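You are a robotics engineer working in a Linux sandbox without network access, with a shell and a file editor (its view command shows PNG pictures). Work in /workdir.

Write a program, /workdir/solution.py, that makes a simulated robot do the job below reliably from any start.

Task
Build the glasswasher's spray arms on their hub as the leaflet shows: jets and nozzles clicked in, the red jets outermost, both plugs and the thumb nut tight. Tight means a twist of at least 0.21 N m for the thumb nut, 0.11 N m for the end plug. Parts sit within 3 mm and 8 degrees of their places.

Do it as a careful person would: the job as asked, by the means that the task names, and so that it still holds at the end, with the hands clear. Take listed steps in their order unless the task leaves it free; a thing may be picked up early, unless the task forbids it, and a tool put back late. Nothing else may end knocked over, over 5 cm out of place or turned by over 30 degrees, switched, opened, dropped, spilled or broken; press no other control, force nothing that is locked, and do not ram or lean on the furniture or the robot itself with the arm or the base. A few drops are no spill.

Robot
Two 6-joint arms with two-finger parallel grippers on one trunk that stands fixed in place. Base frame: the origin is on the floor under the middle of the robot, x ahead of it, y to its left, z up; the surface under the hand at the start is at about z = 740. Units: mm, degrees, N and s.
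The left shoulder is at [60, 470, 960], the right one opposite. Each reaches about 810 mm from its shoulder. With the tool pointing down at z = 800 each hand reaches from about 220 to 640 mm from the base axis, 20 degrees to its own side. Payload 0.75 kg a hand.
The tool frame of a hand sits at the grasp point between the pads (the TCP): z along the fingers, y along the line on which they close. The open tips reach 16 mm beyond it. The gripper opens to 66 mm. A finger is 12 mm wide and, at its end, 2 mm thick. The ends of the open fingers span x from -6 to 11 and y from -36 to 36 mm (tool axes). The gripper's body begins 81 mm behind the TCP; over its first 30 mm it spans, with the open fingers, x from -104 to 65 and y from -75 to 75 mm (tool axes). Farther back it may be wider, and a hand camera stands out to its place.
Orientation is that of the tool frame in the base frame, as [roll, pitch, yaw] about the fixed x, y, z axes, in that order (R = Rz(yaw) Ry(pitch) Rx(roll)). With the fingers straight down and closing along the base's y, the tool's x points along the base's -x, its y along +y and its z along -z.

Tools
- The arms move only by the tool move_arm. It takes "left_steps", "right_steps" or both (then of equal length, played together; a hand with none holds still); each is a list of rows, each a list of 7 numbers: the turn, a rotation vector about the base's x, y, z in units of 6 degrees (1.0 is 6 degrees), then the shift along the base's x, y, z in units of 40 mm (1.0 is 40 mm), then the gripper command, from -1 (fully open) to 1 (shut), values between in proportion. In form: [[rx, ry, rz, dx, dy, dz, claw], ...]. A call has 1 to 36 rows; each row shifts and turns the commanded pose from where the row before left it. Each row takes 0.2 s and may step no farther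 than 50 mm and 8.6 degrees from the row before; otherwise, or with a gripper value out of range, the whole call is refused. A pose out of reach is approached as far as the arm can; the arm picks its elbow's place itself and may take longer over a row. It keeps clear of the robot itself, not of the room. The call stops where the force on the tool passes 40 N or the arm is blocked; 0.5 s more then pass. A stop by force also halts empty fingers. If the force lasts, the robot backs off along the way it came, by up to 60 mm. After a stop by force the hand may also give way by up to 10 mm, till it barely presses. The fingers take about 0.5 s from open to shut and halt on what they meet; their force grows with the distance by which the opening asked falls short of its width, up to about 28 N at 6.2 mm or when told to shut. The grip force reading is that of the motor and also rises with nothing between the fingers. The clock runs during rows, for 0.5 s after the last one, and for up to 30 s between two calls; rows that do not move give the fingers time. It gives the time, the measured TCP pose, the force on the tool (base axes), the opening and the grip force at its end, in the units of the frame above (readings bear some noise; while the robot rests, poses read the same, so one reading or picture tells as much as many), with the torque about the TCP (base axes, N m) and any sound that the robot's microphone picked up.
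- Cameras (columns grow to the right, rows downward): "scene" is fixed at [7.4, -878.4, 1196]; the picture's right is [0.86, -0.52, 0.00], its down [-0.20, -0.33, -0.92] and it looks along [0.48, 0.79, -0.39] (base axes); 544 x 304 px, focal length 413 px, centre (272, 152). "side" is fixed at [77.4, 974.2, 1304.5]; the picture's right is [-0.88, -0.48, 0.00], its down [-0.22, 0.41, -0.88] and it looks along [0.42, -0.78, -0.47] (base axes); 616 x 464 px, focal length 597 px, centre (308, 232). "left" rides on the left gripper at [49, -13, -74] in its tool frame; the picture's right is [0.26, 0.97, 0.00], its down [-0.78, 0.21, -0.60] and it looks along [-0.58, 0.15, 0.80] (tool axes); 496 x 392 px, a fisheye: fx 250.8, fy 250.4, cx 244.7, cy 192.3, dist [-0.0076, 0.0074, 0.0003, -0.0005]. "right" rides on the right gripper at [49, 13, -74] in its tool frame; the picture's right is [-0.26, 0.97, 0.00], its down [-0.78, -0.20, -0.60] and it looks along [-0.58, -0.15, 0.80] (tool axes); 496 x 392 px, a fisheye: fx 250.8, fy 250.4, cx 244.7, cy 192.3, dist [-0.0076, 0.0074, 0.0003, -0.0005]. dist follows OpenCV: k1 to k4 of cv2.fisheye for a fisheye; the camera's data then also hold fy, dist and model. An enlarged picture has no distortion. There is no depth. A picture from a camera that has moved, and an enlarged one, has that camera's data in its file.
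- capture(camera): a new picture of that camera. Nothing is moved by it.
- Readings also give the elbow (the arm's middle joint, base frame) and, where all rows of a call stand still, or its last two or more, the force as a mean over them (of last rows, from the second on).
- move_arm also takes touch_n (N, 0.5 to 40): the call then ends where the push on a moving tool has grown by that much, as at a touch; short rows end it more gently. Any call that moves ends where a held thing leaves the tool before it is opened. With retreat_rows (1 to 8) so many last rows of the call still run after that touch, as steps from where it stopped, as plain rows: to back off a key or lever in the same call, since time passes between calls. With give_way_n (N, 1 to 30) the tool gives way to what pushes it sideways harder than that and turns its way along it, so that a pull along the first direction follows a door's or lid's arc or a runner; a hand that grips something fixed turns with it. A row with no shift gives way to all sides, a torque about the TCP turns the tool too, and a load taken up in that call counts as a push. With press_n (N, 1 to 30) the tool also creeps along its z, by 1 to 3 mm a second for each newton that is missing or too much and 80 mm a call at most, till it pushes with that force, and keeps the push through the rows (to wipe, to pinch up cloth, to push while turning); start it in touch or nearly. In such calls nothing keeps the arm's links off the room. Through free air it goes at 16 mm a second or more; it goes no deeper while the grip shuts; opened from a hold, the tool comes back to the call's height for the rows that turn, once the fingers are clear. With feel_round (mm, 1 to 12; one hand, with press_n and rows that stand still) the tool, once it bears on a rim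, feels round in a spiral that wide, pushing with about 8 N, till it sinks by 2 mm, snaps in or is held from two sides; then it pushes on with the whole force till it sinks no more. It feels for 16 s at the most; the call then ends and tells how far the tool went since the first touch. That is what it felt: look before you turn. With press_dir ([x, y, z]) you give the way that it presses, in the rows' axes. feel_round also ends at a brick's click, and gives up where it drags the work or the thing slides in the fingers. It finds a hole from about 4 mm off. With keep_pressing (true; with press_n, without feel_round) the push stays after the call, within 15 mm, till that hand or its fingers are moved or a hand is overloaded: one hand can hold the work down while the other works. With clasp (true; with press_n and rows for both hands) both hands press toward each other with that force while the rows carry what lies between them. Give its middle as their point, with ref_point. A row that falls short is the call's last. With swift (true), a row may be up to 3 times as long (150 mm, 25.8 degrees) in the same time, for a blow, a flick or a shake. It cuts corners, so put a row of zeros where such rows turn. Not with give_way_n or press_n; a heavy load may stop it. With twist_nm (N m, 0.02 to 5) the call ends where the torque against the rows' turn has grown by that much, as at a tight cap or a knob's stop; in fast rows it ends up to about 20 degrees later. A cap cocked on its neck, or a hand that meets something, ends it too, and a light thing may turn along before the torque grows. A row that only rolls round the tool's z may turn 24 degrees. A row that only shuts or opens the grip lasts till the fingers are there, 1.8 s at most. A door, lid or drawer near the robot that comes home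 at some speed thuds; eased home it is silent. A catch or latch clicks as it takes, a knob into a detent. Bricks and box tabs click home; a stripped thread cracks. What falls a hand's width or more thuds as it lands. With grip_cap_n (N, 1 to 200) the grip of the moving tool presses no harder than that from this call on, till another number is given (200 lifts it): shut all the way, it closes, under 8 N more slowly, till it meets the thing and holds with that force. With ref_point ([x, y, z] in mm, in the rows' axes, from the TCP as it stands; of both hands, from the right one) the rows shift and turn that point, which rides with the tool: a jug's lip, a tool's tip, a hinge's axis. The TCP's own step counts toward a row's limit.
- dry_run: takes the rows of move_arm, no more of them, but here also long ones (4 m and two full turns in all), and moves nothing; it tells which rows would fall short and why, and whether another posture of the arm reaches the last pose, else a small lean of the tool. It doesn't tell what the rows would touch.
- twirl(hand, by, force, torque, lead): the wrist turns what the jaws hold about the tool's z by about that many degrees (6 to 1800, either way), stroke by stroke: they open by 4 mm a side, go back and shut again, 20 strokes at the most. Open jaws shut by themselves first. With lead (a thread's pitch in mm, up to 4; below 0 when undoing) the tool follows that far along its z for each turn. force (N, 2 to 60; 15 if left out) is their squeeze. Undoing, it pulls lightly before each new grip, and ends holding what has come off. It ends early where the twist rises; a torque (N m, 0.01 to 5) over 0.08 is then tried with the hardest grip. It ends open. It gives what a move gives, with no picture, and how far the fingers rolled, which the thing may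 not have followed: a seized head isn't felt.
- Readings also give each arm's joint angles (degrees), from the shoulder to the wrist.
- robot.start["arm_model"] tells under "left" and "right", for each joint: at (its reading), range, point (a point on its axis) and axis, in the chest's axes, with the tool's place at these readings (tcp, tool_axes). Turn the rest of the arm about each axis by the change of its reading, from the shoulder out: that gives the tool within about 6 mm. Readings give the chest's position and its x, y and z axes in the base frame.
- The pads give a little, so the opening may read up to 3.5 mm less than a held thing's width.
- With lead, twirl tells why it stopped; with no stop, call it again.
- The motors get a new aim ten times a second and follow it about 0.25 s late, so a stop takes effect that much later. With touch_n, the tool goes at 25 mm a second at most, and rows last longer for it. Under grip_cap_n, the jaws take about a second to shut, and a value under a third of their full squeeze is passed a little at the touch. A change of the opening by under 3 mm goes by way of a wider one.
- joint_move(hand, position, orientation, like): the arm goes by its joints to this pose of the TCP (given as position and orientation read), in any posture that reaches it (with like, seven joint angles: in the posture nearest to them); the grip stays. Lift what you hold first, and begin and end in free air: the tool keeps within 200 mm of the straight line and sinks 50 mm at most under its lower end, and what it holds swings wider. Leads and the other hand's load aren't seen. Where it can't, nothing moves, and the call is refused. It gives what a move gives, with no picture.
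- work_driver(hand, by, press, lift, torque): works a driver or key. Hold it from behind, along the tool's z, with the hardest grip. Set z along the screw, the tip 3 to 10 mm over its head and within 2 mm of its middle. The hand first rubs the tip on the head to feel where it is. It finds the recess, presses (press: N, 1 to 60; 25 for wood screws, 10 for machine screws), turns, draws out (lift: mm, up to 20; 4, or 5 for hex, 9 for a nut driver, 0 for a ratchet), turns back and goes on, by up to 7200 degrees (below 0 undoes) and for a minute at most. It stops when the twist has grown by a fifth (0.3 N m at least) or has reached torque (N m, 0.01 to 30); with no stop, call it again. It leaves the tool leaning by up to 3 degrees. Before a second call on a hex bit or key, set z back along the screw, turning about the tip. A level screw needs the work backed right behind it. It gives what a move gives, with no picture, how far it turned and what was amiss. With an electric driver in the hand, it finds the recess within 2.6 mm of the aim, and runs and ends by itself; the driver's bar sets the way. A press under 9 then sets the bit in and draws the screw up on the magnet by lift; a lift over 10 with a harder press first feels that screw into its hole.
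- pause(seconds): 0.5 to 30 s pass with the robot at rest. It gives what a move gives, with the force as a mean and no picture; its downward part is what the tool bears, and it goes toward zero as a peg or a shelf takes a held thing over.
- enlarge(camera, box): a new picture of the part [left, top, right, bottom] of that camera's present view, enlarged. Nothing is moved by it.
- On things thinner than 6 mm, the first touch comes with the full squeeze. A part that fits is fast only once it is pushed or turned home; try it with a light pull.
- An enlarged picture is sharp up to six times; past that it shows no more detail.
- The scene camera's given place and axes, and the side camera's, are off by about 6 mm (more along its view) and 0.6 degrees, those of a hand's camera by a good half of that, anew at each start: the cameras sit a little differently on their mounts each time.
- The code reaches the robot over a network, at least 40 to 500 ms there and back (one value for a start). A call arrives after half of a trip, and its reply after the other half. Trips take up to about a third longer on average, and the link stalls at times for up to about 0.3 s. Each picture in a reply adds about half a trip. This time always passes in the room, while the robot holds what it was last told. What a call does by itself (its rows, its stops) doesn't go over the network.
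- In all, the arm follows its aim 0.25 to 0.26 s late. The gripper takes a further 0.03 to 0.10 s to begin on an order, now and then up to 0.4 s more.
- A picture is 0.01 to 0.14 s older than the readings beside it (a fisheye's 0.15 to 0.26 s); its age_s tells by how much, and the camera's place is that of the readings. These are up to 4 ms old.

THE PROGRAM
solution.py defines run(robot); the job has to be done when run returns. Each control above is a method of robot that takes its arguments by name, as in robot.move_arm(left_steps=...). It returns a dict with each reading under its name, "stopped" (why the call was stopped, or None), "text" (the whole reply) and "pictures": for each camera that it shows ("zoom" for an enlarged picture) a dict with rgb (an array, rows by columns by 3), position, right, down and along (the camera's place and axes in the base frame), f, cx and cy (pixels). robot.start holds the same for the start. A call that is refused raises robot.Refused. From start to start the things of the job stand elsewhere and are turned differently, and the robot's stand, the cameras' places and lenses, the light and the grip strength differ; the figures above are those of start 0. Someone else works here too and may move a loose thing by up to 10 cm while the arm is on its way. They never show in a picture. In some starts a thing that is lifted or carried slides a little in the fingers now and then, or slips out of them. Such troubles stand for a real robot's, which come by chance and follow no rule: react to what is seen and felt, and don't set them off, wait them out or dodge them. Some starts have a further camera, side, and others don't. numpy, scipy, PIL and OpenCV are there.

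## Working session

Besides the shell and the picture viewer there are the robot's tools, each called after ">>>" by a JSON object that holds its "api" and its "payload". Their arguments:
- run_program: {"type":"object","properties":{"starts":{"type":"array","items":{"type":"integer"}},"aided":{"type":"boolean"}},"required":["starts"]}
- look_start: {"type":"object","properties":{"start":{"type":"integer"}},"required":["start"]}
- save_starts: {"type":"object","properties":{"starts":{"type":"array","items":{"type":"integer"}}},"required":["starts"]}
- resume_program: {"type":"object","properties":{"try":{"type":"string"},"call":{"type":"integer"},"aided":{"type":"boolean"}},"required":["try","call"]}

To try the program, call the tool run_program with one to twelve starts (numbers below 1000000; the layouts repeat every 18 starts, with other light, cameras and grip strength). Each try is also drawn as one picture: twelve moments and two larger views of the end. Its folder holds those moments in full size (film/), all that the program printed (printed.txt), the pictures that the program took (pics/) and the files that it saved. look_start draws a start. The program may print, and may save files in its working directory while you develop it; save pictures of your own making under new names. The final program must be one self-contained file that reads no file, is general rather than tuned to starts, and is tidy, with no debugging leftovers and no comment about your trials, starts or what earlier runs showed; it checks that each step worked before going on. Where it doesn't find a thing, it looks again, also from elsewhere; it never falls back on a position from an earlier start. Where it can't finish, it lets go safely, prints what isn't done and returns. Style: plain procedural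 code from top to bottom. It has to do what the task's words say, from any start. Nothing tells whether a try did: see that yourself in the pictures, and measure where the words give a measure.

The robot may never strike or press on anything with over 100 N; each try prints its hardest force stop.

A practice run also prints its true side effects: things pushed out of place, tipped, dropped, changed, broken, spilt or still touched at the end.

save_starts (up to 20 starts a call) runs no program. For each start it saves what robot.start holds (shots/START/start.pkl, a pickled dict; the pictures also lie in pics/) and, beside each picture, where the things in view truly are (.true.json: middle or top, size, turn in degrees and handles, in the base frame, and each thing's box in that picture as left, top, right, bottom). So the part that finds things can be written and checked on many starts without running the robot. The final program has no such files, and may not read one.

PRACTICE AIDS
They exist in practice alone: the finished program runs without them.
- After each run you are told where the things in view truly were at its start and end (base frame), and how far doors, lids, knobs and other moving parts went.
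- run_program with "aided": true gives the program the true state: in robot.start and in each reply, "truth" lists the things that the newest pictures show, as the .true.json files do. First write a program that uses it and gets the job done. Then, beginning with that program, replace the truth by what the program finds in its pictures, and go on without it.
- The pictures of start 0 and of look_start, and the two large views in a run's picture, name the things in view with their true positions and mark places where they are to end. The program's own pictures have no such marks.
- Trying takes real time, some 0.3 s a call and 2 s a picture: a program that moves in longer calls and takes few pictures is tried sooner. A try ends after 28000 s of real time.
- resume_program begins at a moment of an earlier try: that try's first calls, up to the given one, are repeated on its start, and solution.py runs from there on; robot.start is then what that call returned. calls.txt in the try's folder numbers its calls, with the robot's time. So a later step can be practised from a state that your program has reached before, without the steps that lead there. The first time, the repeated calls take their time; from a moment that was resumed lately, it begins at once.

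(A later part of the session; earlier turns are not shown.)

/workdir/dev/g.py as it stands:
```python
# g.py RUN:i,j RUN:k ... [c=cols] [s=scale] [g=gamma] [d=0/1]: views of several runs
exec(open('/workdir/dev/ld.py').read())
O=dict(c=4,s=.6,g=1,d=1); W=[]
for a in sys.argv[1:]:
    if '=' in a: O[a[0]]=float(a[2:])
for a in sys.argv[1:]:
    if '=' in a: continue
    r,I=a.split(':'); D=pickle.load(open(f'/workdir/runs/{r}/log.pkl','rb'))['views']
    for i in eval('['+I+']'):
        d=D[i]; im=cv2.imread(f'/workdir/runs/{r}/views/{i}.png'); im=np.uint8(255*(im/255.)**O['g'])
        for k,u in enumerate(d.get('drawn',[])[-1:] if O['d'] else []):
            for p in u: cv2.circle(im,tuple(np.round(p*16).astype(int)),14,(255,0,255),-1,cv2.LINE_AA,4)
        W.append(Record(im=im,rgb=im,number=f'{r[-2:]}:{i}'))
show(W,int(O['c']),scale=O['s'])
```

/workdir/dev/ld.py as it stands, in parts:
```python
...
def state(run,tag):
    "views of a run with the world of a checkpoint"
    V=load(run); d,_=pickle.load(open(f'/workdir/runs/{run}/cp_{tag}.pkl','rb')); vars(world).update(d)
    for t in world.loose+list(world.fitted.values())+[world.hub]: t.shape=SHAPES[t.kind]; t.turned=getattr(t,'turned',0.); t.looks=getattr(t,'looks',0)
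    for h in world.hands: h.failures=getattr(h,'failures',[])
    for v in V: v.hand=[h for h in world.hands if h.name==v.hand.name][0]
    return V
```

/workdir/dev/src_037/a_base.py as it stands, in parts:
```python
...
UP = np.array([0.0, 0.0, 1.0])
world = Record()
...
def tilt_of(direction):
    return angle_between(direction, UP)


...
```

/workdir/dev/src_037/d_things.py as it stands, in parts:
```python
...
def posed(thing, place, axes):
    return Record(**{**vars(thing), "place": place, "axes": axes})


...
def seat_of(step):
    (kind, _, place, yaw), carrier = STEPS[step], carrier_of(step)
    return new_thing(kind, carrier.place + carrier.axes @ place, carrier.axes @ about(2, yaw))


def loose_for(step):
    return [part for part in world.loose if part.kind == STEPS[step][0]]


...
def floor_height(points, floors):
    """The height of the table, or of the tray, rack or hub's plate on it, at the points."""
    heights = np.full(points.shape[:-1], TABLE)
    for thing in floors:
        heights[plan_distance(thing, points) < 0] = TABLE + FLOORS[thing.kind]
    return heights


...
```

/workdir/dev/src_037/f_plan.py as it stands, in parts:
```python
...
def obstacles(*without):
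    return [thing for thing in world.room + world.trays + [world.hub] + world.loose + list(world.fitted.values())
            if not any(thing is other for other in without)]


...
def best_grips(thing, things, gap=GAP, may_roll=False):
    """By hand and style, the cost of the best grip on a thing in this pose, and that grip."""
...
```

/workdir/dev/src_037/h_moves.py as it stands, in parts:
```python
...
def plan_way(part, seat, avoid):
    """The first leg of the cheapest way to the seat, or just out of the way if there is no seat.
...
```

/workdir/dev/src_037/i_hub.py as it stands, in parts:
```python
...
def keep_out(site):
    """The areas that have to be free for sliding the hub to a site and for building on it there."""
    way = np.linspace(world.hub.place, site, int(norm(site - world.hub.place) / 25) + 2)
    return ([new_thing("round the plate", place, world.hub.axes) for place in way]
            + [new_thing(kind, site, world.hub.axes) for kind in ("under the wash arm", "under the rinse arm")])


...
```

```bash
cd /workdir; cat > dev/t_76.py <<'E'
exec(open('/workdir/dev/ld.py').read())
V=state('037_start76',15); world.reading={}
p=loose_for(16)[0]; seat=seat_of(16); print(p.place,p.axes[:,2],world.table.place,[t.place for t in world.trays],floor_height(p.place[None],world.trays))
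for dz in (0,1,2,3.6):
    q=posed(p,p.place+dz*UP,p.axes); world.loose=[q if o.kind=='nozzle' else o for o in world.loose]
    st=best_grips(q,obstacles(q),may_roll=True); o=np.argsort(st.costs.ravel())[:6]
    print(dz,[(st.grips.reshape(-1,4)[i].tolist(),round(st.costs.ravel()[i],1)) for i in o])
    leg=plan_way(q,seat,keep_out(world.hub.place)); print('   ',leg.hand.name,leg.grip,leg.goal.place,tilt_of(leg.goal.axes[:,2]),leg.cost)
E
OMP_NUM_THREADS=1 python3 dev/t_76.py; grep -v glide runs/037_start80/log.txt | awk '$1>1120' | head -150 | cut -c1-190
```

```text
[ 549.1 -414.9  743.4] [ 0.3 -0.9 -0. ] [558.  50. 740.] [array([521.9, 425.1, 737.8]), array([ 460.6, -280.3,  739.6]), array([ 396.3, -280.2,  743.1])] [740.]
0 [([0.0, 1.5, 24.0, -90.0], np.float64(4.4)), ([0.0, 1.5, 204.0, 90.0], np.float64(5.6)), ([90.0, 0.0, 288.0, 0.0], np.float64(9.5)), ([0.0, 0.0, 24.0, -90.0], np.float64(9.5)), ([90.0, 3.5, 288.0, 0.0], np.float64(9.6)), ([97.5, 0.0, 288.0, 0.0], np.float64(9.6))]
    right [  0.    1.5  24.  -90. ] [ 550.  -439.4  747. ] 90.0 14.971745614992134
1 [([0.0, 1.5, 24.0, -90.0], np.float64(2.5)), ([0.0, 1.5, 204.0, 90.0], np.float64(3.7)), ([90.0, 0.0, 288.0, 0.0], np.float64(4.3)), ([0.0, 0.0, 24.0, -90.0], np.float64(4.4)), ([90.0, 3.5, 288.0, 0.0], np.float64(4.4)), ([-90.0, 0.0, 108.0, 0.0], np.float64(4.9))]
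    right [  0.    1.5  24.  -90. ] [ 550.  -439.4  747. ] 90.0 13.046319108712101
2 [([0.0, 1.5, 24.0, -90.0], np.float64(1.8)), ([90.0, 0.0, 288.0, 0.0], np.float64(2.4)), ([0.0, 0.0, 24.0, -90.0], np.float64(2.5)), ([90.0, 3.5, 288.0, 0.0], np.float64(2.5)), ([0.0, 1.5, 204.0, 90.0], np.float64(2.9)), ([-90.0, 0.0, 108.0, 0.0], np.float64(3.0))]
    right [  0.    1.5  24.  -90. ] [ 550.  -439.4  747. ] 90.0 12.306888655830942
3.6 [([0.0, 1.5, 24.0, -90.0], np.float64(1.3)), ([90.0, 0.0, 288.0, 0.0], np.float64(1.7)), ([0.0, 0.0, 24.0, -90.0], np.float64(1.7)), ([90.0, 3.5, 288.0, 0.0], np.float64(1.8)), ([97.5, 0.0, 288.0, 0.0], np.float64(1.8)), ([97.5, 3.5, 288.0, 0.0], np.float64(1.9))]
    right [ 45.    3.5 288.    6. ] [284.5  87.7 858.8] 0.2831833538267116 8.875965216384829
1124.2   carrier v 147 [377.6 160.5 744.3] d [ 0.3 -0.2 -0.2] [ 0. -0.  0.] sup 0.74 504
1124.2   seated? 11 v 149 [-0.3  0.4 -0.2] tilt 0.32 sup 0.79 toll 0.0
1124.2 CHECKPOINT 11 call 567
1124.2 LEG 12 rinse arm [491.  447.2 749.7] left [7.5 3.5 0.  0. ]  to [377.9 160.7 858.3] cost 0.51
1130.4   inspect rinse arm v 150 [493.2 448.6 749.3] d [ 2.2  1.3 -0.5] tilt 0.33 sup 0.9 
1138.3   grip 35.2 32.0
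1144.0        move_arm stopped in row 15 (left hand): the held thing left the tool; the commanded pose is now the measured one {'stopped in row 15 (left hand)': 'the held thing left the tool
1145.0 LOST rinse arm [380.  164.4 943.9]
1149.6 SURVEY
1158.1        capture  {'taken': ''}
1158.1        capture  {'taken': ''}
1162.3        capture  {'taken': ''}
1162.3        capture  {'taken': ''}
1166.7        capture  {'taken': ''}
1166.7        capture  {'taken': ''}
1173.2        capture  {'taken': ''}
1173.2        capture  {'taken': ''}
1181.7        capture  {'taken': ''}
1181.7        capture  {'taken': ''}
1187.3        capture  {'taken': ''}
1187.3        capture  {'taken': ''}
1194.1        capture  {'taken': ''}
1194.1        capture  {'taken': ''}
1198.5        capture  {'taken': ''}
1198.5        capture  {'taken': ''}
1205.0        capture  {'taken': ''}
1205.0        capture  {'taken': ''}
1213.5        capture  {'taken': ''}
1213.5        capture  {'taken': ''}
1219.3        capture  {'taken': ''}
1219.3        capture  {'taken': ''}
1219.3 outline table 0.85 [562. 110. 740.]
1219.3 outline mat tray 0.8 [490. 444. 740.]
1219.3 outline steel tray 0.75 [ 474. -222.  742.]
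1219.3 outline rack 0.73 [ 410. -224.  741.]
1219.3 outline hub 0.72 [376. 160. 741.]
1219.3 outline rinse arm 0.29 [282. 408. 741.]
1219.3 spots thumb nut [9.  2.7] [array([530., 378.]), array([398., -62.])]
1219.3 spots thrust washer [9.7 3.3] [array([440., 506.]), array([ 668., -500.])]
1219.3 spots nozzle [9.3 9.3 9.3 9.1 0.6] [array([296., -48.]), array([400., -48.])]
1219.3 LEG 12 rinse arm [281.4 407.9 740. ] left [ 22.5   3.5 180.    6. ]  to [376.3 160.3 857.1] cost 3.94
1239.9   inspect rinse arm v 173 [281.  407.5 739.3] d [-0.4 -0.4 -0.7] tilt 0.32 sup 0.27 
1242.7   inspect rinse arm v 174 [280.7 406.1 741.2] d [-0.6 -1.8  1.1] tilt 0.27 sup 0.27 
1242.7 SURVEY
1253.2        capture  {'taken': ''}
1253.2        capture  {'taken': ''}
1257.5        capture  {'taken': ''}
1257.5        capture  {'taken': ''}
1262.1        capture  {'taken': ''}
1262.1        capture  {'taken': ''}
1268.5        capture  {'taken': ''}
1268.5        capture  {'taken': ''}
1277.1        capture  {'taken': ''}
1277.1        capture  {'taken': ''}
1282.7        capture  {'taken': ''}
1282.7        capture  {'taken': ''}
1289.7        capture  {'taken': ''}
1289.7        capture  {'taken': ''}
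1294.1        capture  {'taken': ''}
1294.1        capture  {'taken': ''}
1300.5        capture  {'taken': ''}
1300.5        capture  {'taken': ''}
1308.9        capture  {'taken': ''}
1308.9        capture  {'taken': ''}
1314.5        capture  {'taken': ''}
1314.5        capture  {'taken': ''}
1314.5 outline table 0.85 [562. 110. 740.]
1314.5 outline mat tray 0.8 [490. 444. 740.]
1314.5 outline steel tray 0.75 [ 476. -224.  742.]
1314.5 outline rack 0.73 [ 410. -224.  741.]
1314.5 outline hub 0.72 [376. 160. 741.]
1314.5 outline rinse arm 0.28 [282. 406. 741.]
1314.5 spots thumb nut [9.  2.7] [array([530., 378.]), array([398., -62.])]
1314.5 spots thrust washer [9.7 3.2] [array([440., 506.]), array([ 670., -500.])]
1314.5 spots nozzle [9.3 9.3 9.2 9.2 0.6] [array([296., -48.]), array([ 446., -378.])]
1314.5 LEG 12 rinse arm [282.4 406.2 740.5] left [ 22.5   3.5 180.    6. ]  to [376.1 160.3 857. ] cost 3.1
1335.7   inspect rinse arm v 197 [280.9 406.4 739.4] d [-1.5  0.2 -1.1] tilt 0.19 sup 0.27 
1338.5   inspect rinse arm v 198 [280.7 405.8 741. ] d [-1.7 -0.4  0.4] tilt 0.15 sup 0.27 
1338.5 SURVEY
1349.0        capture  {'taken': ''}
1349.0        capture  {'taken': ''}
1353.1        capture  {'taken': ''}
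1353.1        capture  {'taken': ''}
1357.4        capture  {'taken': ''}
1357.4        capture  {'taken': ''}
1363.8        capture  {'taken': ''}
1363.8        capture  {'taken': ''}
1372.3        capture  {'taken': ''}
1372.3        capture  {'taken': ''}
1377.9        capture  {'taken': ''}
1377.9        capture  {'taken': ''}
1384.8        capture  {'taken': ''}
1384.8        capture  {'taken': ''}
1389.2        capture  {'taken': ''}
1389.2        capture  {'taken': ''}
1395.6        capture  {'taken': ''}
1395.6        capture  {'taken': ''}
1404.1        capture  {'taken': ''}
1404.1        capture  {'taken': ''}
1409.6        capture  {'taken': ''}
1409.6        capture  {'taken': ''}
1409.6 outline table 0.85 [562. 110. 740.]
1409.6 outline mat tray 0.8 [490. 444. 740.]
1409.6 outline steel tray 0.75 [ 478. -224.  742.]
1409.6 outline rack 0.72 [ 410. -224.  741.]
1409.6 outline hub 0.72 [376. 160. 741.]
1409.6 outline rinse arm 0.28 [282. 406. 741.]
1409.6 spots thumb nut [9.  2.8] [array([530., 378.]), array([398., -62.])]
1409.6 spots thrust washer [9.7 3.3] [array([438., 508.]), array([ 670., -500.])]
1409.6 spots nozzle [9.4 9.3 9.3 9.1 0.6] [array([296., -48.]), array([400., -48.])]
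1409.6 LEG 12 rinse arm [282.7 405.8 740.7] left [ 22.5   3.5 180.    6. ]  to [376.3 160.1 856.5] cost 3.08
1431.0   inspect rinse arm v 221 [281.  405.9 739.4] d [-1.8  0.1 -1.3] tilt 0.1 sup 0.27 
1433.7   inspect rinse arm v 222 [280.9 405.4 740.9] d [-1.9 -0.4  0.2] tilt 0.04 sup 0.26 
1433.7 SURVEY
1444.3        capture  {'taken': ''}
1444.3        capture  {'taken': ''}
1448.6        capture  {'taken': ''}
1448.6        capture  {'taken': ''}
1453.1        capture  {'taken': ''}
1453.1        capture  {'taken': ''}
1459.6        capture  {'taken': ''}
1459.6        capture  {'taken': ''}
1468.0        capture  {'taken': ''}
1468.0        capture  {'taken': ''}
1473.6        capture  {'taken': ''}
1473.6        capture  {'taken': ''}
1480.6        capture  {'taken': ''}
1480.6        capture  {'taken': ''}
1485.1        capture  {'taken': ''}
1485.1        capture  {'taken': ''}
1491.5        capture  {'taken': ''}
1491.5        capture  {'taken': ''}
1499.9        capture  {'taken': ''}
1499.9        capture  {'taken': ''}
1505.5        capture  {'taken': ''}
1505.5        capture  {'taken': ''}
1505.5 outline table 0.85 [562. 110. 740.]
1505.5 outline mat tray 0.8 [490. 444. 740.]
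1505.5 outline steel tray 0.76 [ 476. -224.  742.]
1505.5 outline rack 0.73 [ 410. -224.  741.]
1505.5 outline hub 0.72 [376. 160. 741.]
1505.5 outline rinse arm 0.28 [282. 406. 741.]
1505.5 spots thumb nut [9.  2.8] [array([530., 378.]), array([398., -60.])]
1505.5 spots thrust washer [9.7 3.5] [array([440., 508.]), array([ 670., -500.])]
1505.5 spots nozzle [9.4 9.4 9.2 9.2 0.6] [array([296., -48.]), array([400., -48.])]
1505.5 LEG 12 rinse arm [281.4 405.8 740. ] left [ 22.5   3.5 180.    6. ]  to [376.1 161.3 856.8] cost 3.92
1526.7   inspect rinse arm v 245 [281. 406. 739.] d [-0.4  0.1 -1. ] tilt 0.15 sup 0.27 
1529.4   inspect rinse arm v 246 [280.7 405.3 740.4] d [-0.7 -0.5  0.4] tilt 0.19 sup 0.26 
1529.4 SURVEY
1539.9        capture  {'taken': ''}
```

```bash
cd /workdir; ls runs/037_start80/film | head -20; cat dev/src/e_find.py
```

```text
00_0s.png
01_54s.png
02_157s.png
03_249s.png
04_387s.png
05_756s.png
06_937s.png
07_1283s.png
08_1587s.png
09_1958s.png
10_2679s.png
11_2905s.png
# ---------------------------------------------------------------- finding things from above

CELL, MAP_CORNER, MAP_SIZE = 2.0, np.array([210.0, -900.0]), (320, 900)


def map_points(height):
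    cells = grid(np.arange(MAP_SIZE[0]), np.arange(MAP_SIZE[1]))
    return np.c_[MAP_CORNER + CELL * cells, np.full(len(cells), height)].reshape(MAP_SIZE + (3,))


def balance_colours(views):
    """Takes the colour of the steel table in each camera as its grey."""
    points = grid(np.arange(320, 740, 10), np.arange(-450, 450, 10), [TABLE])
    for hand in world.hands:
        seen = [(view, project(view, points)) for view in views if view.hand is hand]
        colours = np.vstack([sample(view.rgb, pixels)[sample(usable(view), pixels) == 255] for view, pixels in seen])
        low, high = np.percentile(colours[:, 1], [45, 70])
        hand.grey = np.median(colours[(colours[:, 1] >= low) & (colours[:, 1] <= high)], 0).astype(np.float32)


def colour_share(hand, rgb, hue):
    """How much each pixel has of a part's colour, from 0 to 1."""
    tone, depth, light = cv2.split(cv2.cvtColor(rgb.astype(np.float32) / hand.grey, cv2.COLOR_RGB2HSV))
    if hue == "black":
        return np.clip((0.75 - light) / 0.4, 0, 1) * np.clip((0.45 - depth) / 0.15, 0, 1)
    off = np.abs((tone - hue + 180) % 360 - 180) / (1 if hue < 90 else 2.5)
    return np.clip((13 - off) / 6, 0, 1) * np.clip((depth - 0.27) / 0.2, 0, 1) * np.clip((light - 0.1) / 0.15, 0, 1)


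def clear_of_work(view):
    """The usable part of a picture without the small parts up on the work, which would seem to lie on the table."""
    mask = usable(view).copy()
    for seat in map(seat_of, range(WASH_ARM, min(len(world.fitted) + 1, len(STEPS)))):
        line = middle_of(seat) - view.place
        if seat.shape.small and unit(line) @ view.axes[:, 2] > 0.3:
            radius = 1.2 * view.lens.focal[0] * (np.hypot(seat.shape.spread, seat.shape.middle) + 6) / norm(line)
            cv2.circle(mask, tuple(project(view, middle_of(seat)).round().astype(int).tolist()), int(radius), 0, -1)
    return mask


def top_view(views, height, hues=()):
    """The mean edges and colours of the views, as they fall on a level plane."""
    points, total = map_points(height)[::4, ::4], np.full(MAP_SIZE, 0.05, np.float32)
    sums = {key: np.zeros(MAP_SIZE, np.complex64 if key == "edges" else np.float32) for key in ("edges",) + tuple(hues)}
    for view in views:
        line = points - view.place
        coarse = np.dstack([project(view, points), (250 / norm(line)) ** 2 * np.abs(unit(line)[..., 2]) ** 2
                            * (line @ view.axes[:, 2] > 0)]).astype(np.float32)
        fine = cv2.warpAffine(coarse, np.array([[4.0, 0, 0], [0, 4, 0]]), MAP_SIZE[::-1], borderMode=cv2.BORDER_REPLICATE)
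        pixels = np.ascontiguousarray(fine[..., :2])
        clear = cv2.remap(clear_of_work(view), pixels, None, cv2.INTER_NEAREST)
        weight = fine[..., 2] * (cv2.erode(clear, np.ones((3, 3))) > 0)
        rgb = cv2.remap(cv2.GaussianBlur(view.rgb, (0, 0), 0.6), pixels, None, cv2.INTER_LINEAR)
        field = edge_field(brightness(rgb), 0.025)
        sums["edges"] += weight * (-field[..., 0] + 1j * field[..., 1])
        for hue in hues:
            sums[hue] += weight * colour_share(view.hand, rgb, hue)
        total += weight
    return {key: value / total for key, value in sums.items()}


def peaks(score, apart, count):
    """Values and cells of the highest peaks that lie so many mm apart."""
    score, found = score.copy(), []
    for _ in range(count):
        row, column = np.unravel_index(score.argmax(), score.shape)
        found.append((float(score[row, column]), (row, column)))
        cv2.circle(score, (int(column), int(row)), int(apart / CELL), -9, -1)
    return found


def match_outline(kind, edges, height, yaws, barred):
    """The score and pose of the best match of a shape whose top edges lie on the plane of the edge map."""
    solid = SHAPES[kind].solids[0]
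    level = 8.3 if kind == "scrap screen" else solid.edges[:, 2].max()
    outline = solid.edges[(np.abs(solid.edges[:, 2] - level) < 0.1) & (solid.edges[:, 0] < 200)]
    spectrum = fft2(cv2.GaussianBlur(edges.real, (0, 0), 0.8) + 1j * cv2.GaussianBlur(edges.imag, (0, 0), 0.8))
    best = (-np.inf,)
    for yaw in yaws:
        cells, tangents = outline[:, :3] @ about(2, yaw).T / CELL, outline[:, 3:] @ about(2, yaw).T
        pattern = np.zeros(MAP_SIZE, np.complex64)
        np.add.at(pattern, tuple(cells[:, :2].round().astype(int).T), -(tangents[:, 0] + 1j * tangents[:, 1]) ** 2)
        best = max(best, peaks(ifft2(spectrum * fft2(pattern).conj()).real / len(outline) - barred, 0, 1)[0] + (yaw,))
    score, cell, yaw = best
    return score, new_thing(kind, np.r_[MAP_CORNER + CELL * np.array(cell), height - level], about(2, yaw))


def best_views(views, point, count):
    """The views that show a point free of the fingers and from nearest."""
    around = point + grid([-25, 0, 25], [-25, 0, 25], [0])
    worth = [np.mean(sample(usable(view), project(view, around)) == 255) ** 2 / norm(point - view.place)
             * (unit(point - view.place) @ view.axes[:, 2] > 0.5) for view in views]
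    return [views[i] for i in np.argsort(worth)[::-1][:count]]


def covered(things, margin):
    """The cells of the map that lie within a margin of the things."""
    points, mask = map_points(0), np.zeros(MAP_SIZE, bool)
    for thing in things:
        near = norm(points[..., :2] - thing.place[:2]) < thing.shape.reach + margin + 20
        mask[near] |= plan_distance(thing, points[near]) < margin
    return mask


def find_leaflet(points):
    """The leaning board that holds most of the features behind the parts."""
    points, best = points[(points[:, 0] > 650) & (points[:, 0] < 1000) & (points[:, 2] > TABLE + 15)], (0,)
    for yaw in np.arange(-30, 30, 0.5):
        axes = about(2, yaw) @ about(1, -60)
        counts, limits = np.histogram(points @ axes[:, 2], np.arange(-700, 100, 4))
        best = max(best, (counts.max(), yaw, limits[counts.argmax()] + 2))
    axes = about(2, best[1]) @ about(1, -60)
    across = np.percentile((points @ axes[:, 1])[np.abs(points @ axes[:, 2] - best[2]) < 4], [1, 99]).mean()
    foot = axes @ [0, across, best[2]]
    return new_thing("leaflet", foot + axes[:, 0] * ((TABLE - foot[2]) / axes[2, 0] + 150), axes)


def find_outline(kind, maps, heights, yaws, barred, views, trays):
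    """The best match of a flat-topped thing outside the barred cells, fitted to the views."""
    score, thing = max((match_outline(kind, maps[height]["edges"], height, yaws, barred) for height in heights),
                       key=lambda match: match[0])
    log("outline", kind, score, thing.place)  #DBG
    if kind != "table":
        thing.place[2] = floor_height(thing.place, trays)
        thing = fit(thing, best_views(views, middle_of(thing), 4), [2, 2, 1, 0, 0, 1], tries=150)
    return thing if score > 0.27 else None


def colour_spots(kind, colours, barred, count):
    """Patches of a part's colour and size, as upright parts."""
    shape = SHAPES[kind]
    distance = norm(grid(np.arange(-20, 21), np.arange(-20, 21))).reshape(41, 41) * CELL - shape.spread
    inner, outer = distance < 0, (distance > 5) & (distance < 12)
    score = cv2.filter2D(colours[shape.hue], -1, inner / inner.sum() - outer / outer.sum()) - barred
    spots = peaks(score, 2 * shape.spread - 2, count + 1)
    log("spots", kind, np.array([value for value, _ in spots]) * 10, [MAP_CORNER + CELL * np.array(cell) for _, cell in spots[-2:]])  #DBG
    places = [MAP_CORNER + CELL * np.array(cell) for value, cell in spots[:count] if value > 0.15]
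    return [new_thing(kind, np.r_[place, floor_height(place, world.trays + [world.hub])]) for place in places]


def top_views(views):
    hues = {shape.hue for shape in SHAPES.values()} - {None}
    return {height: top_view(views, height, hues if height == 757 else ()) for height in (740, 751, 757, 763, 770)}


def find_fixtures(views, maps):
    """Notes the table, the trays and the rack, and returns the hub; None if one of them isn't seen."""
    trays, square, nowhere = [], np.arange(-15, 15.1, 1), np.zeros(MAP_SIZE, bool)
    table = find_outline("table", maps, [740], square / 3, nowhere, views, trays)
    for kind in ("mat tray", "steel tray", "rack"):
        trays.append(find_outline(kind, maps, [751], square, ~covered(trays[-1:], 0) if kind == "rack" else nowhere, views, trays))
        if not (table and trays[-1]):
            return None
    world.table, world.trays = table, trays
    yaws, barred = np.arange(0, 180, 2), covered(trays, 30)
    if world.hub:
        yaws = bearing(world.hub.axes[:, 0]) + np.arange(-44, 45, 2)
        barred |= norm((map_points(0) - world.hub.place)[..., :2]) > 130
    return find_outline("hub", maps, [751], yaws, barred, views, trays)


def find_parts(views, maps, wanted):
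    """The loose parts on the table, as many of each kind as the list names."""
    parts, off_table = [], ~covered([world.table], 12) | (distance_to(world.leaflet, map_points(757)) < 0)
    off_table |= covered([handle_of(world.hub)], 8)
    for kind in ("wash arm", "rinse arm", "scrap screen", "thumb nut", "spacer sleeve", "thrust washer", "red jet",
                 "blue jet", "nozzle", "bearing ring", "end plug"):
        if kind not in wanted:
            continue
        doubted = sum(0.15 * covered([spot], 6) for spot in world.missed if spot.kind == kind and not is_aloft(spot))
        shape, barred = SHAPES[kind], (off_table | covered(parts, 5)) + doubted * SHAPES[kind].small
        if shape.hue is None:
            heights = {"wash arm": [763, 770], "rinse arm": [757, 763], "scrap screen": [751]}.get(kind, [751, 757, 763])
            yaws = [0] if shape.round else np.arange(0, 180, 1.5)
            parts += filter(None, [find_outline(kind, maps, heights, yaws, barred, views, world.trays)])
        else:
            unlikely = 0.3 * (covered(world.trays[:1] + [world.hub], 3) | ~covered([world.table], -4)) * (shape.hue == "black")
            parts += colour_spots(kind, maps[757], barred + unlikely, wanted.count(kind))
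    return parts
```

```bash
cd /workdir; cat dev/src/j_see.py; python3 dev/g.py 037_start80:151,152,153,154,155,156,157,158,159,160,161,162,163,164,165,166,167,168,169,170,171,172 c=6 s=0.6
```

```text
# ---------------------------------------------------------------- looking over the table

SURVEY = [(330, 520, 990, 5, -20), (440, 570, 970, 25, -20), (530, 480, 970, -10, -20), (560, 330, 970, -50, -5),
          (330, 330, 1000, -20, -15), (320, 150, 1000, -35, 0), (470, 170, 980, -55, 12), (540, 230, 960, -30, 42),
          (560, 230, 960, -135, -8), (400, 260, 980, 50, 8), (480, 400, 970, 130, -10)]


def sweep(shift):
    """Pictures from both hands over the whole table; the right hand mirrors the left, some poses ahead of it."""
    views = []
    for index in range(len(SURVEY)):
        moves = []
        for hand, ahead in zip(world.hands, (0, 5)):
            x, y, z, yaw, lean = SURVEY[(index + ahead) % len(SURVEY)] + np.array(shift)
            hand.opening, hand.bias = 66.0, np.zeros(6)
            moves.append((hand, [joints_of(hand, np.array([x, hand.side * y, z]), tool_axes(hand.side * yaw, lean))]))
        follow(moves, rest=2)
        views += [take_view(hand) for hand in world.hands]
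    return views


def follow_carriers(measured=None):
    """Sets the fitted parts, but for one that was just measured, where they rest; the arms keep their turn."""
    for step, part in sorted(world.fitted.items()):
        seat = seat_of(step)
        play = 0 if part.shape.round else np.clip(bearing(part.axes[:, 0] @ seat.axes), -ARM_PLAY, ARM_PLAY)
        if part is not measured:
            part.place, part.axes = seat.place + part.proud * seat.axes[:, 2], seat.axes @ about(2, play)


def survey():
    """Finds the fixtures and all loose parts; while one is missing, it looks again from other places."""
    wanted, views = [kind for step, (kind, *_) in enumerate(STEPS) if step not in world.fitted], []
    log("SURVEY")  #DBG
    for shift in ((0, 0, 0, 0, 0), (-25, 35, 15, -15, 0), (-10, -30, 10, 15, 5)):
        for hand in world.hands if world.hub else ():
            park(hand)
        views += sweep(shift)
        if world.hub is None:
            world.leaflet = find_leaflet(calibrate(views))
            world.room = [new_thing("ground", [0, 0, TABLE]), new_thing("crossbar", [60, 0, TABLE]), world.leaflet]
            balance_colours(views)
        maps = top_views(views)
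        hub = find_fixtures(views, maps)
        if hub and world.hub:
            move_to(world.hub, hub)
            follow_carriers()
        world.hub = world.hub or hub
        if world.hub:
            world.loose = find_parts(views, maps, wanted)
            if len(world.loose) == len(wanted):
                return
    if world.hub is None:
        raise RuntimeError("the hub or a tray was not found")


# ---------------------------------------------------------------- looking closely

def look(hand, point, size):
    """An enlarged picture of about so many mm round a point."""
    place, axes = camera_pose(hand, *true_pose(hand))
    half = np.clip(hand.lens.focal[0] * size / norm(point - place) / 2, 42, 150)
    middle = np.clip(to_pixels(hand.lens, (point - place) @ axes), half, hand.lens.size - half)
    return take_view(hand, np.r_[middle - half, middle + half].round())


def on_plane(view, pixels, height):
    lines = rays(view, pixels)
    return view.place + lines * (height - view.place[2]) / np.minimum(lines[..., 2:], -0.05)


def silhouette(part, view):
    """The area that a small part covers in the picture, at a quarter of its size."""
    mask = np.zeros(view.lens.size[::-1] // 4, np.uint8)
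    rings = [project(view, part.place + np.c_[circle(radius, count=16), np.full(16, height)] @ part.axes.T)
             for radius, height in part.shape.profile if radius]
    for pair in zip(rings[:-1], rings[1:]):
        cv2.fillConvexPoly(mask, cv2.convexHull(np.clip(4 * np.vstack(pair) - 6, -1e5, 1e5).astype(np.int32)), 1, shift=4)
    return mask


def colour_patch(part, view):
    """The patch of the part's colour next to where it is expected, and the pixels whose colour can be trusted."""
    size = tuple(view.lens.size // 4)
    pixels = grid(np.arange(size[1]), np.arange(size[0]))[:, ::-1].reshape(size[::-1] + (2,)) * 4 + 1.5
    middle, trusted = project(view, middle_of(part)), cv2.resize(usable(view), size, interpolation=cv2.INTER_AREA) == 255
    if part.shape.hue is None:
        return Record(share=0 * trusted, trusted=0 * trusted, middle=middle, area=1)
    for other in obstacles(part):
        if other.shape.hue == part.shape.hue and norm(other.place - part.place) < 90:
            trusted &= cv2.dilate(silhouette(other, view), np.ones((5, 5))) == 0
        if part.shape.hue == "black" and other.kind in ("mat tray", "rack", "hub"):
            trusted &= plan_distance(other, on_plane(view, pixels, TABLE + 9)) > 8
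    share = colour_share(view.hand, cv2.resize(view.rgb, size, interpolation=cv2.INTER_AREA), part.shape.hue) * trusted
    scale, area = view.lens.focal[0] / norm(part.place - view.place), silhouette(part, view).sum() + 1
    for _ in range(5):
        near = share * (norm(pixels - middle) < scale * (np.hypot(part.shape.spread, part.shape.middle) + 4))
        middle = ((near[..., None] * pixels).sum((0, 1)) + 0.1 * area * middle) / (near.sum() + 0.1 * area)
    return Record(share=near, trusted=trusted, middle=middle, area=area)


def overlap(part, view, patch):
    """How well the part's silhouette and the patch agree; 0.8 where the colours tell nothing."""
    mask = silhouette(part, view) * patch.trusted
    return (((mask * patch.share).sum() + 0.08 * patch.area) / (np.maximum(mask, patch.share).sum() + 0.1 * patch.area))


def resting_pose(part, view, patch, axes):
    """The part with these axes, resting on the floor where the patch is."""
    floor = part.place[2] if is_aloft(part) else floor_height(middle_of(part), world.trays + [world.hub])
    level, pixel = floor - lowest_point(part, axes), patch.middle
    for _ in range(2):
        pose = posed(part, on_plane(view, pixel, level) - part.shape.middle * axes[:, 2], axes)
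        cells = np.argwhere(silhouette(pose, view) * patch.trusted)
        pixel = pixel + (patch.middle - cells.mean(0)[::-1] * 4 - 1.5 if len(cells) > 0.3 * patch.area else 0)
    return pose


def flipped(part):
    """A jet, nozzle or plug the other way up, with its head in the same place."""
    return posed(part, part.place + (part.shape.stem + part.shape.height) * part.axes[:, 2], part.axes @ about(0, 180))


def bore_toll(part, view):
    """A toll on a pose in which a jet or nozzle would show its dark bore where the picture has its colour."""
    top = part.place + part.shape.height * part.axes[:, 2]
    if not part.shape.stem or part.shape.hue == "black" or unit(view.place - top) @ part.axes[:, 2] < 0.35:
        return 0.0
    pixels = project(view, top + circle(1.0, count=8) @ part.axes[:, :2].T)[None]
    return 0.3 * np.mean(colour_share(view.hand, sample(view.rgb, pixels), part.shape.hue) * (sample(usable(view), pixels) == 255))


def identify(part, view):
    """The pose of a small part in a picture: as expected, or else leaning, lying or upside down."""
    patch, others = colour_patch(part, view), [thing for thing in (world.hub, *world.fitted.values()) if thing is not part]
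    glossy, sure = part.shape.hue == "black", 0.75 if part.kind in CLICKING else 0.55

    def tried(pose, tilt, tries):
        result = fit(pose, [view], [2.5, 2.5, 2, tilt, tilt, 0], pose.axes, others, tries=tries)
        result.overlap = overlap(result, view, patch)
        result.score = (result.support + result.overlap * (0.5 if glossy else 1) + 0.05 * (result.axes[2, 2] > 0.99)
                        - bore_toll(result, view))
        return result

    best = tried(part, 4, 400)
    if best.support - bore_toll(best, view) < sure or best.overlap < 0.78:
        poses = [resting_pose(part, view, patch, about(2, yaw) @ about(1, tilt)) for tilt in range(0, 181, 18)
                 for yaw in np.linspace(0, 360, int(20 * np.sin(np.radians(tilt)) + 1.5), endpoint=False)]
        likely = sorted(poses, key=lambda pose: -overlap(pose, view, patch))[:6]
        plain = [poses[0], poses[-1]] + [pose for pose in poses if abs(pose.axes[2, 2]) < 0.1][::2]
        plain += [posed(part, part.place + tilt / 8 * (UP + heading(yaw)), about(2, yaw) @ about(1, tilt))
                  for yaw in range(0, 360, 45) for tilt in (14, 28) if is_aloft(part)]
        rough = sorted([tried(pose, 10, 120) for pose in likely + plain], key=lambda pose: -pose.score)
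        best = max([best] + [tried(pose, 5, 300) for pose in rough[:3]], key=lambda pose: pose.score)
    if best.support - bore_toll(best, view) < sure and part.shape.stem:
        other, sight = flipped(best), unit(best.place - view.place)
        best = max([best] + [tried(posed(other, other.place + far * sight, other.axes), 6, 300) for far in (-9, 0, 9)],
                   key=lambda pose: pose.score)
    if best.axes[2, 2] < 0 and part.kind in ("bearing ring", "spacer sleeve", "thrust washer"):
        best.place, best.axes = best.place + part.shape.height * best.axes[:, 2], best.axes @ about(0, 180)
    inner = silhouette(best, view) * patch.trusted
    filled = ((inner * patch.share).sum() + 0.08 * patch.area) / (inner.sum() + 0.1 * patch.area)
    needed = 0.33 + 0.12 * glossy if best.overlap > 0.55 else 0.5 if filled > 0.75 else 0.58 if glossy else 1
    return best if best.support > needed else Record(**{**vars(best), "support": 0.0})


def unspun(thing, axes):
    """A round thing turned about its own axis so that it comes nearest to these axes."""
    between = thing.axes.T @ axes
    spin = np.degrees(np.arctan2(between[1, 0] - between[0, 1], between[0, 0] + between[1, 1]))
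    return posed(thing, thing.place, thing.axes @ about(2, spin * thing.shape.round))


def inspect(hand, thing, doubt=1.0):
    """Measures a loose thing from where the hand is; False if it isn't there."""
    if thing.shape.small:
        result = identify(thing, look(hand, middle_of(thing), 35 + 4 * thing.shape.spread))
    else:
        views, others = [look(hand, middle_of(thing), 300)], list(world.fitted.values())
        tilt = 0.3 if thing is world.hub else 1.0
        spread = np.array([3, 3, 2, tilt, tilt, 0 if thing.shape.round else 1.5 * doubt])
        result = fit(thing, views, spread, others=others)
        if result.support < 0.45 or doubt > 1:
            wider = fit(thing, views, spread * [3, 3, 2, 3, 3, 2], others=others, tries=1500)
            result = max(result, fit(wider, views, np.minimum(spread, 2), others=others), key=lambda pose: pose.support)
    log("  inspect", thing.kind, "v", len(DBG.views) - 1, result.place, "d", result.place - thing.place, "tilt", tilt_of(result.axes[:, 2]), "sup", result.support, getattr(result, "overlap", ""))  #DBG
    found = result.support > 0.33 and all(norm(middle_of(result) - middle_of(other)) > 10
                                          for other in obstacles(thing) if other.kind == thing.kind)
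    if found:
        move_to(thing, unspun(result, thing.axes))
    return found


def see_held(hand, may_flip=False):
    """Measures how the part sits in the fingers."""
    part, (place, axes) = held_pose(hand), true_pose(hand)
    views, others = [look(hand, middle_of(part), min(4.5 * part.shape.spread, 250))], [world.hub, *world.fitted.values()]

    def worth(pose):
        return pose.support - bore_toll(pose, views[0])

    result = fit(part, views, [2, 0.7, 2, 1, 5, 1], axes, others)
    if worth(result) < 0.45:
        result = max(result, fit(part, views, [5, 0.8, 5, 2, 18, 2], axes, others, tries=1200), key=worth)
    if worth(result) < 0.45 and part.shape.stem and may_flip:
        other = fit(flipped(part), views, [4, 0.8, 4, 2, 10, 2], axes, others, tries=1200)
        result = other if worth(other) > worth(result) + 0.15 else result
    log("  held", "v", len(DBG.views) - 1, axes.T @ (result.place - part.place), axes.T @ turn_of(result.axes @ part.axes.T), "sup", result.support, "toll", bore_toll(result, views[0]))  #DBG
    if result.support > 0.3:
        note_hold(hand, result, place, axes)


def see_carrier(hand, step, others, pushed=False):
    """Measures the hub or arm that the step's part goes on; False if it isn't where it was.

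    An arm lies level unless it is pushed, and the hub is where its middle is.
    """
    if not pushed:
        follow_carriers()
    carrier, under = carrier_of(step), STEPS[step][1]
    riders = [seat_of(other) for other in world.done if other != step and STEPS[other][1] == under is not None]
    others = others + [world.hub] * (under is not None) + [
        thing for other, thing in world.fitted.items() if thing is not carrier and not (thing.shape.stem and other in world.done)]
    if under is None:
        views = [look(hand, carrier.place + 135 * UP, 80), look(hand, carrier.place + 10 * UP, 400)]
        spread = np.array([2, 2, 1.5, 0.3, 0.3, 0.7])
    else:
        views = [look(hand, seat_of(step).place + 10 * UP, 130), look(hand, middle_of(carrier), 400)]
        spread = np.array([1.2, 1.2, 1.5, 1.0, 1.6, 2] if pushed else [2, 2, 1.5, 0.6, 0.5, 2.5])
    result = fit(carrier, views, spread, carrier.axes, others, riders)
    if result.support < 0.4 and result.count >= 60:
        wider = fit(carrier, views, spread * [4, 4, 1, 1.5, 1.5, 2.5], carrier.axes, others, riders, 1200)
        result = wider if wider.support > result.support + 0.12 else result
    log("  carrier", "v", len(DBG.views) - 2, result.place, "d", result.place - carrier.place, turn_of(result.axes @ carrier.axes.T), "sup", result.support, result.count)  #DBG
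    if result.support > 0.25:
        move_to(carrier, result)
        if under is not None:
            seat = seat_of(under)
            play = bearing(carrier.axes[:, 0] @ seat.axes)
            world.hub.place = world.hub.place + (carrier.place - seat.place) * [1, 1, 0]
            world.hub.axes = about(2, play - np.clip(play, -ARM_PLAY, ARM_PLAY)) @ world.hub.axes
        follow_carriers(carrier)
    return result.support > 0.25 or result.count < 60
```

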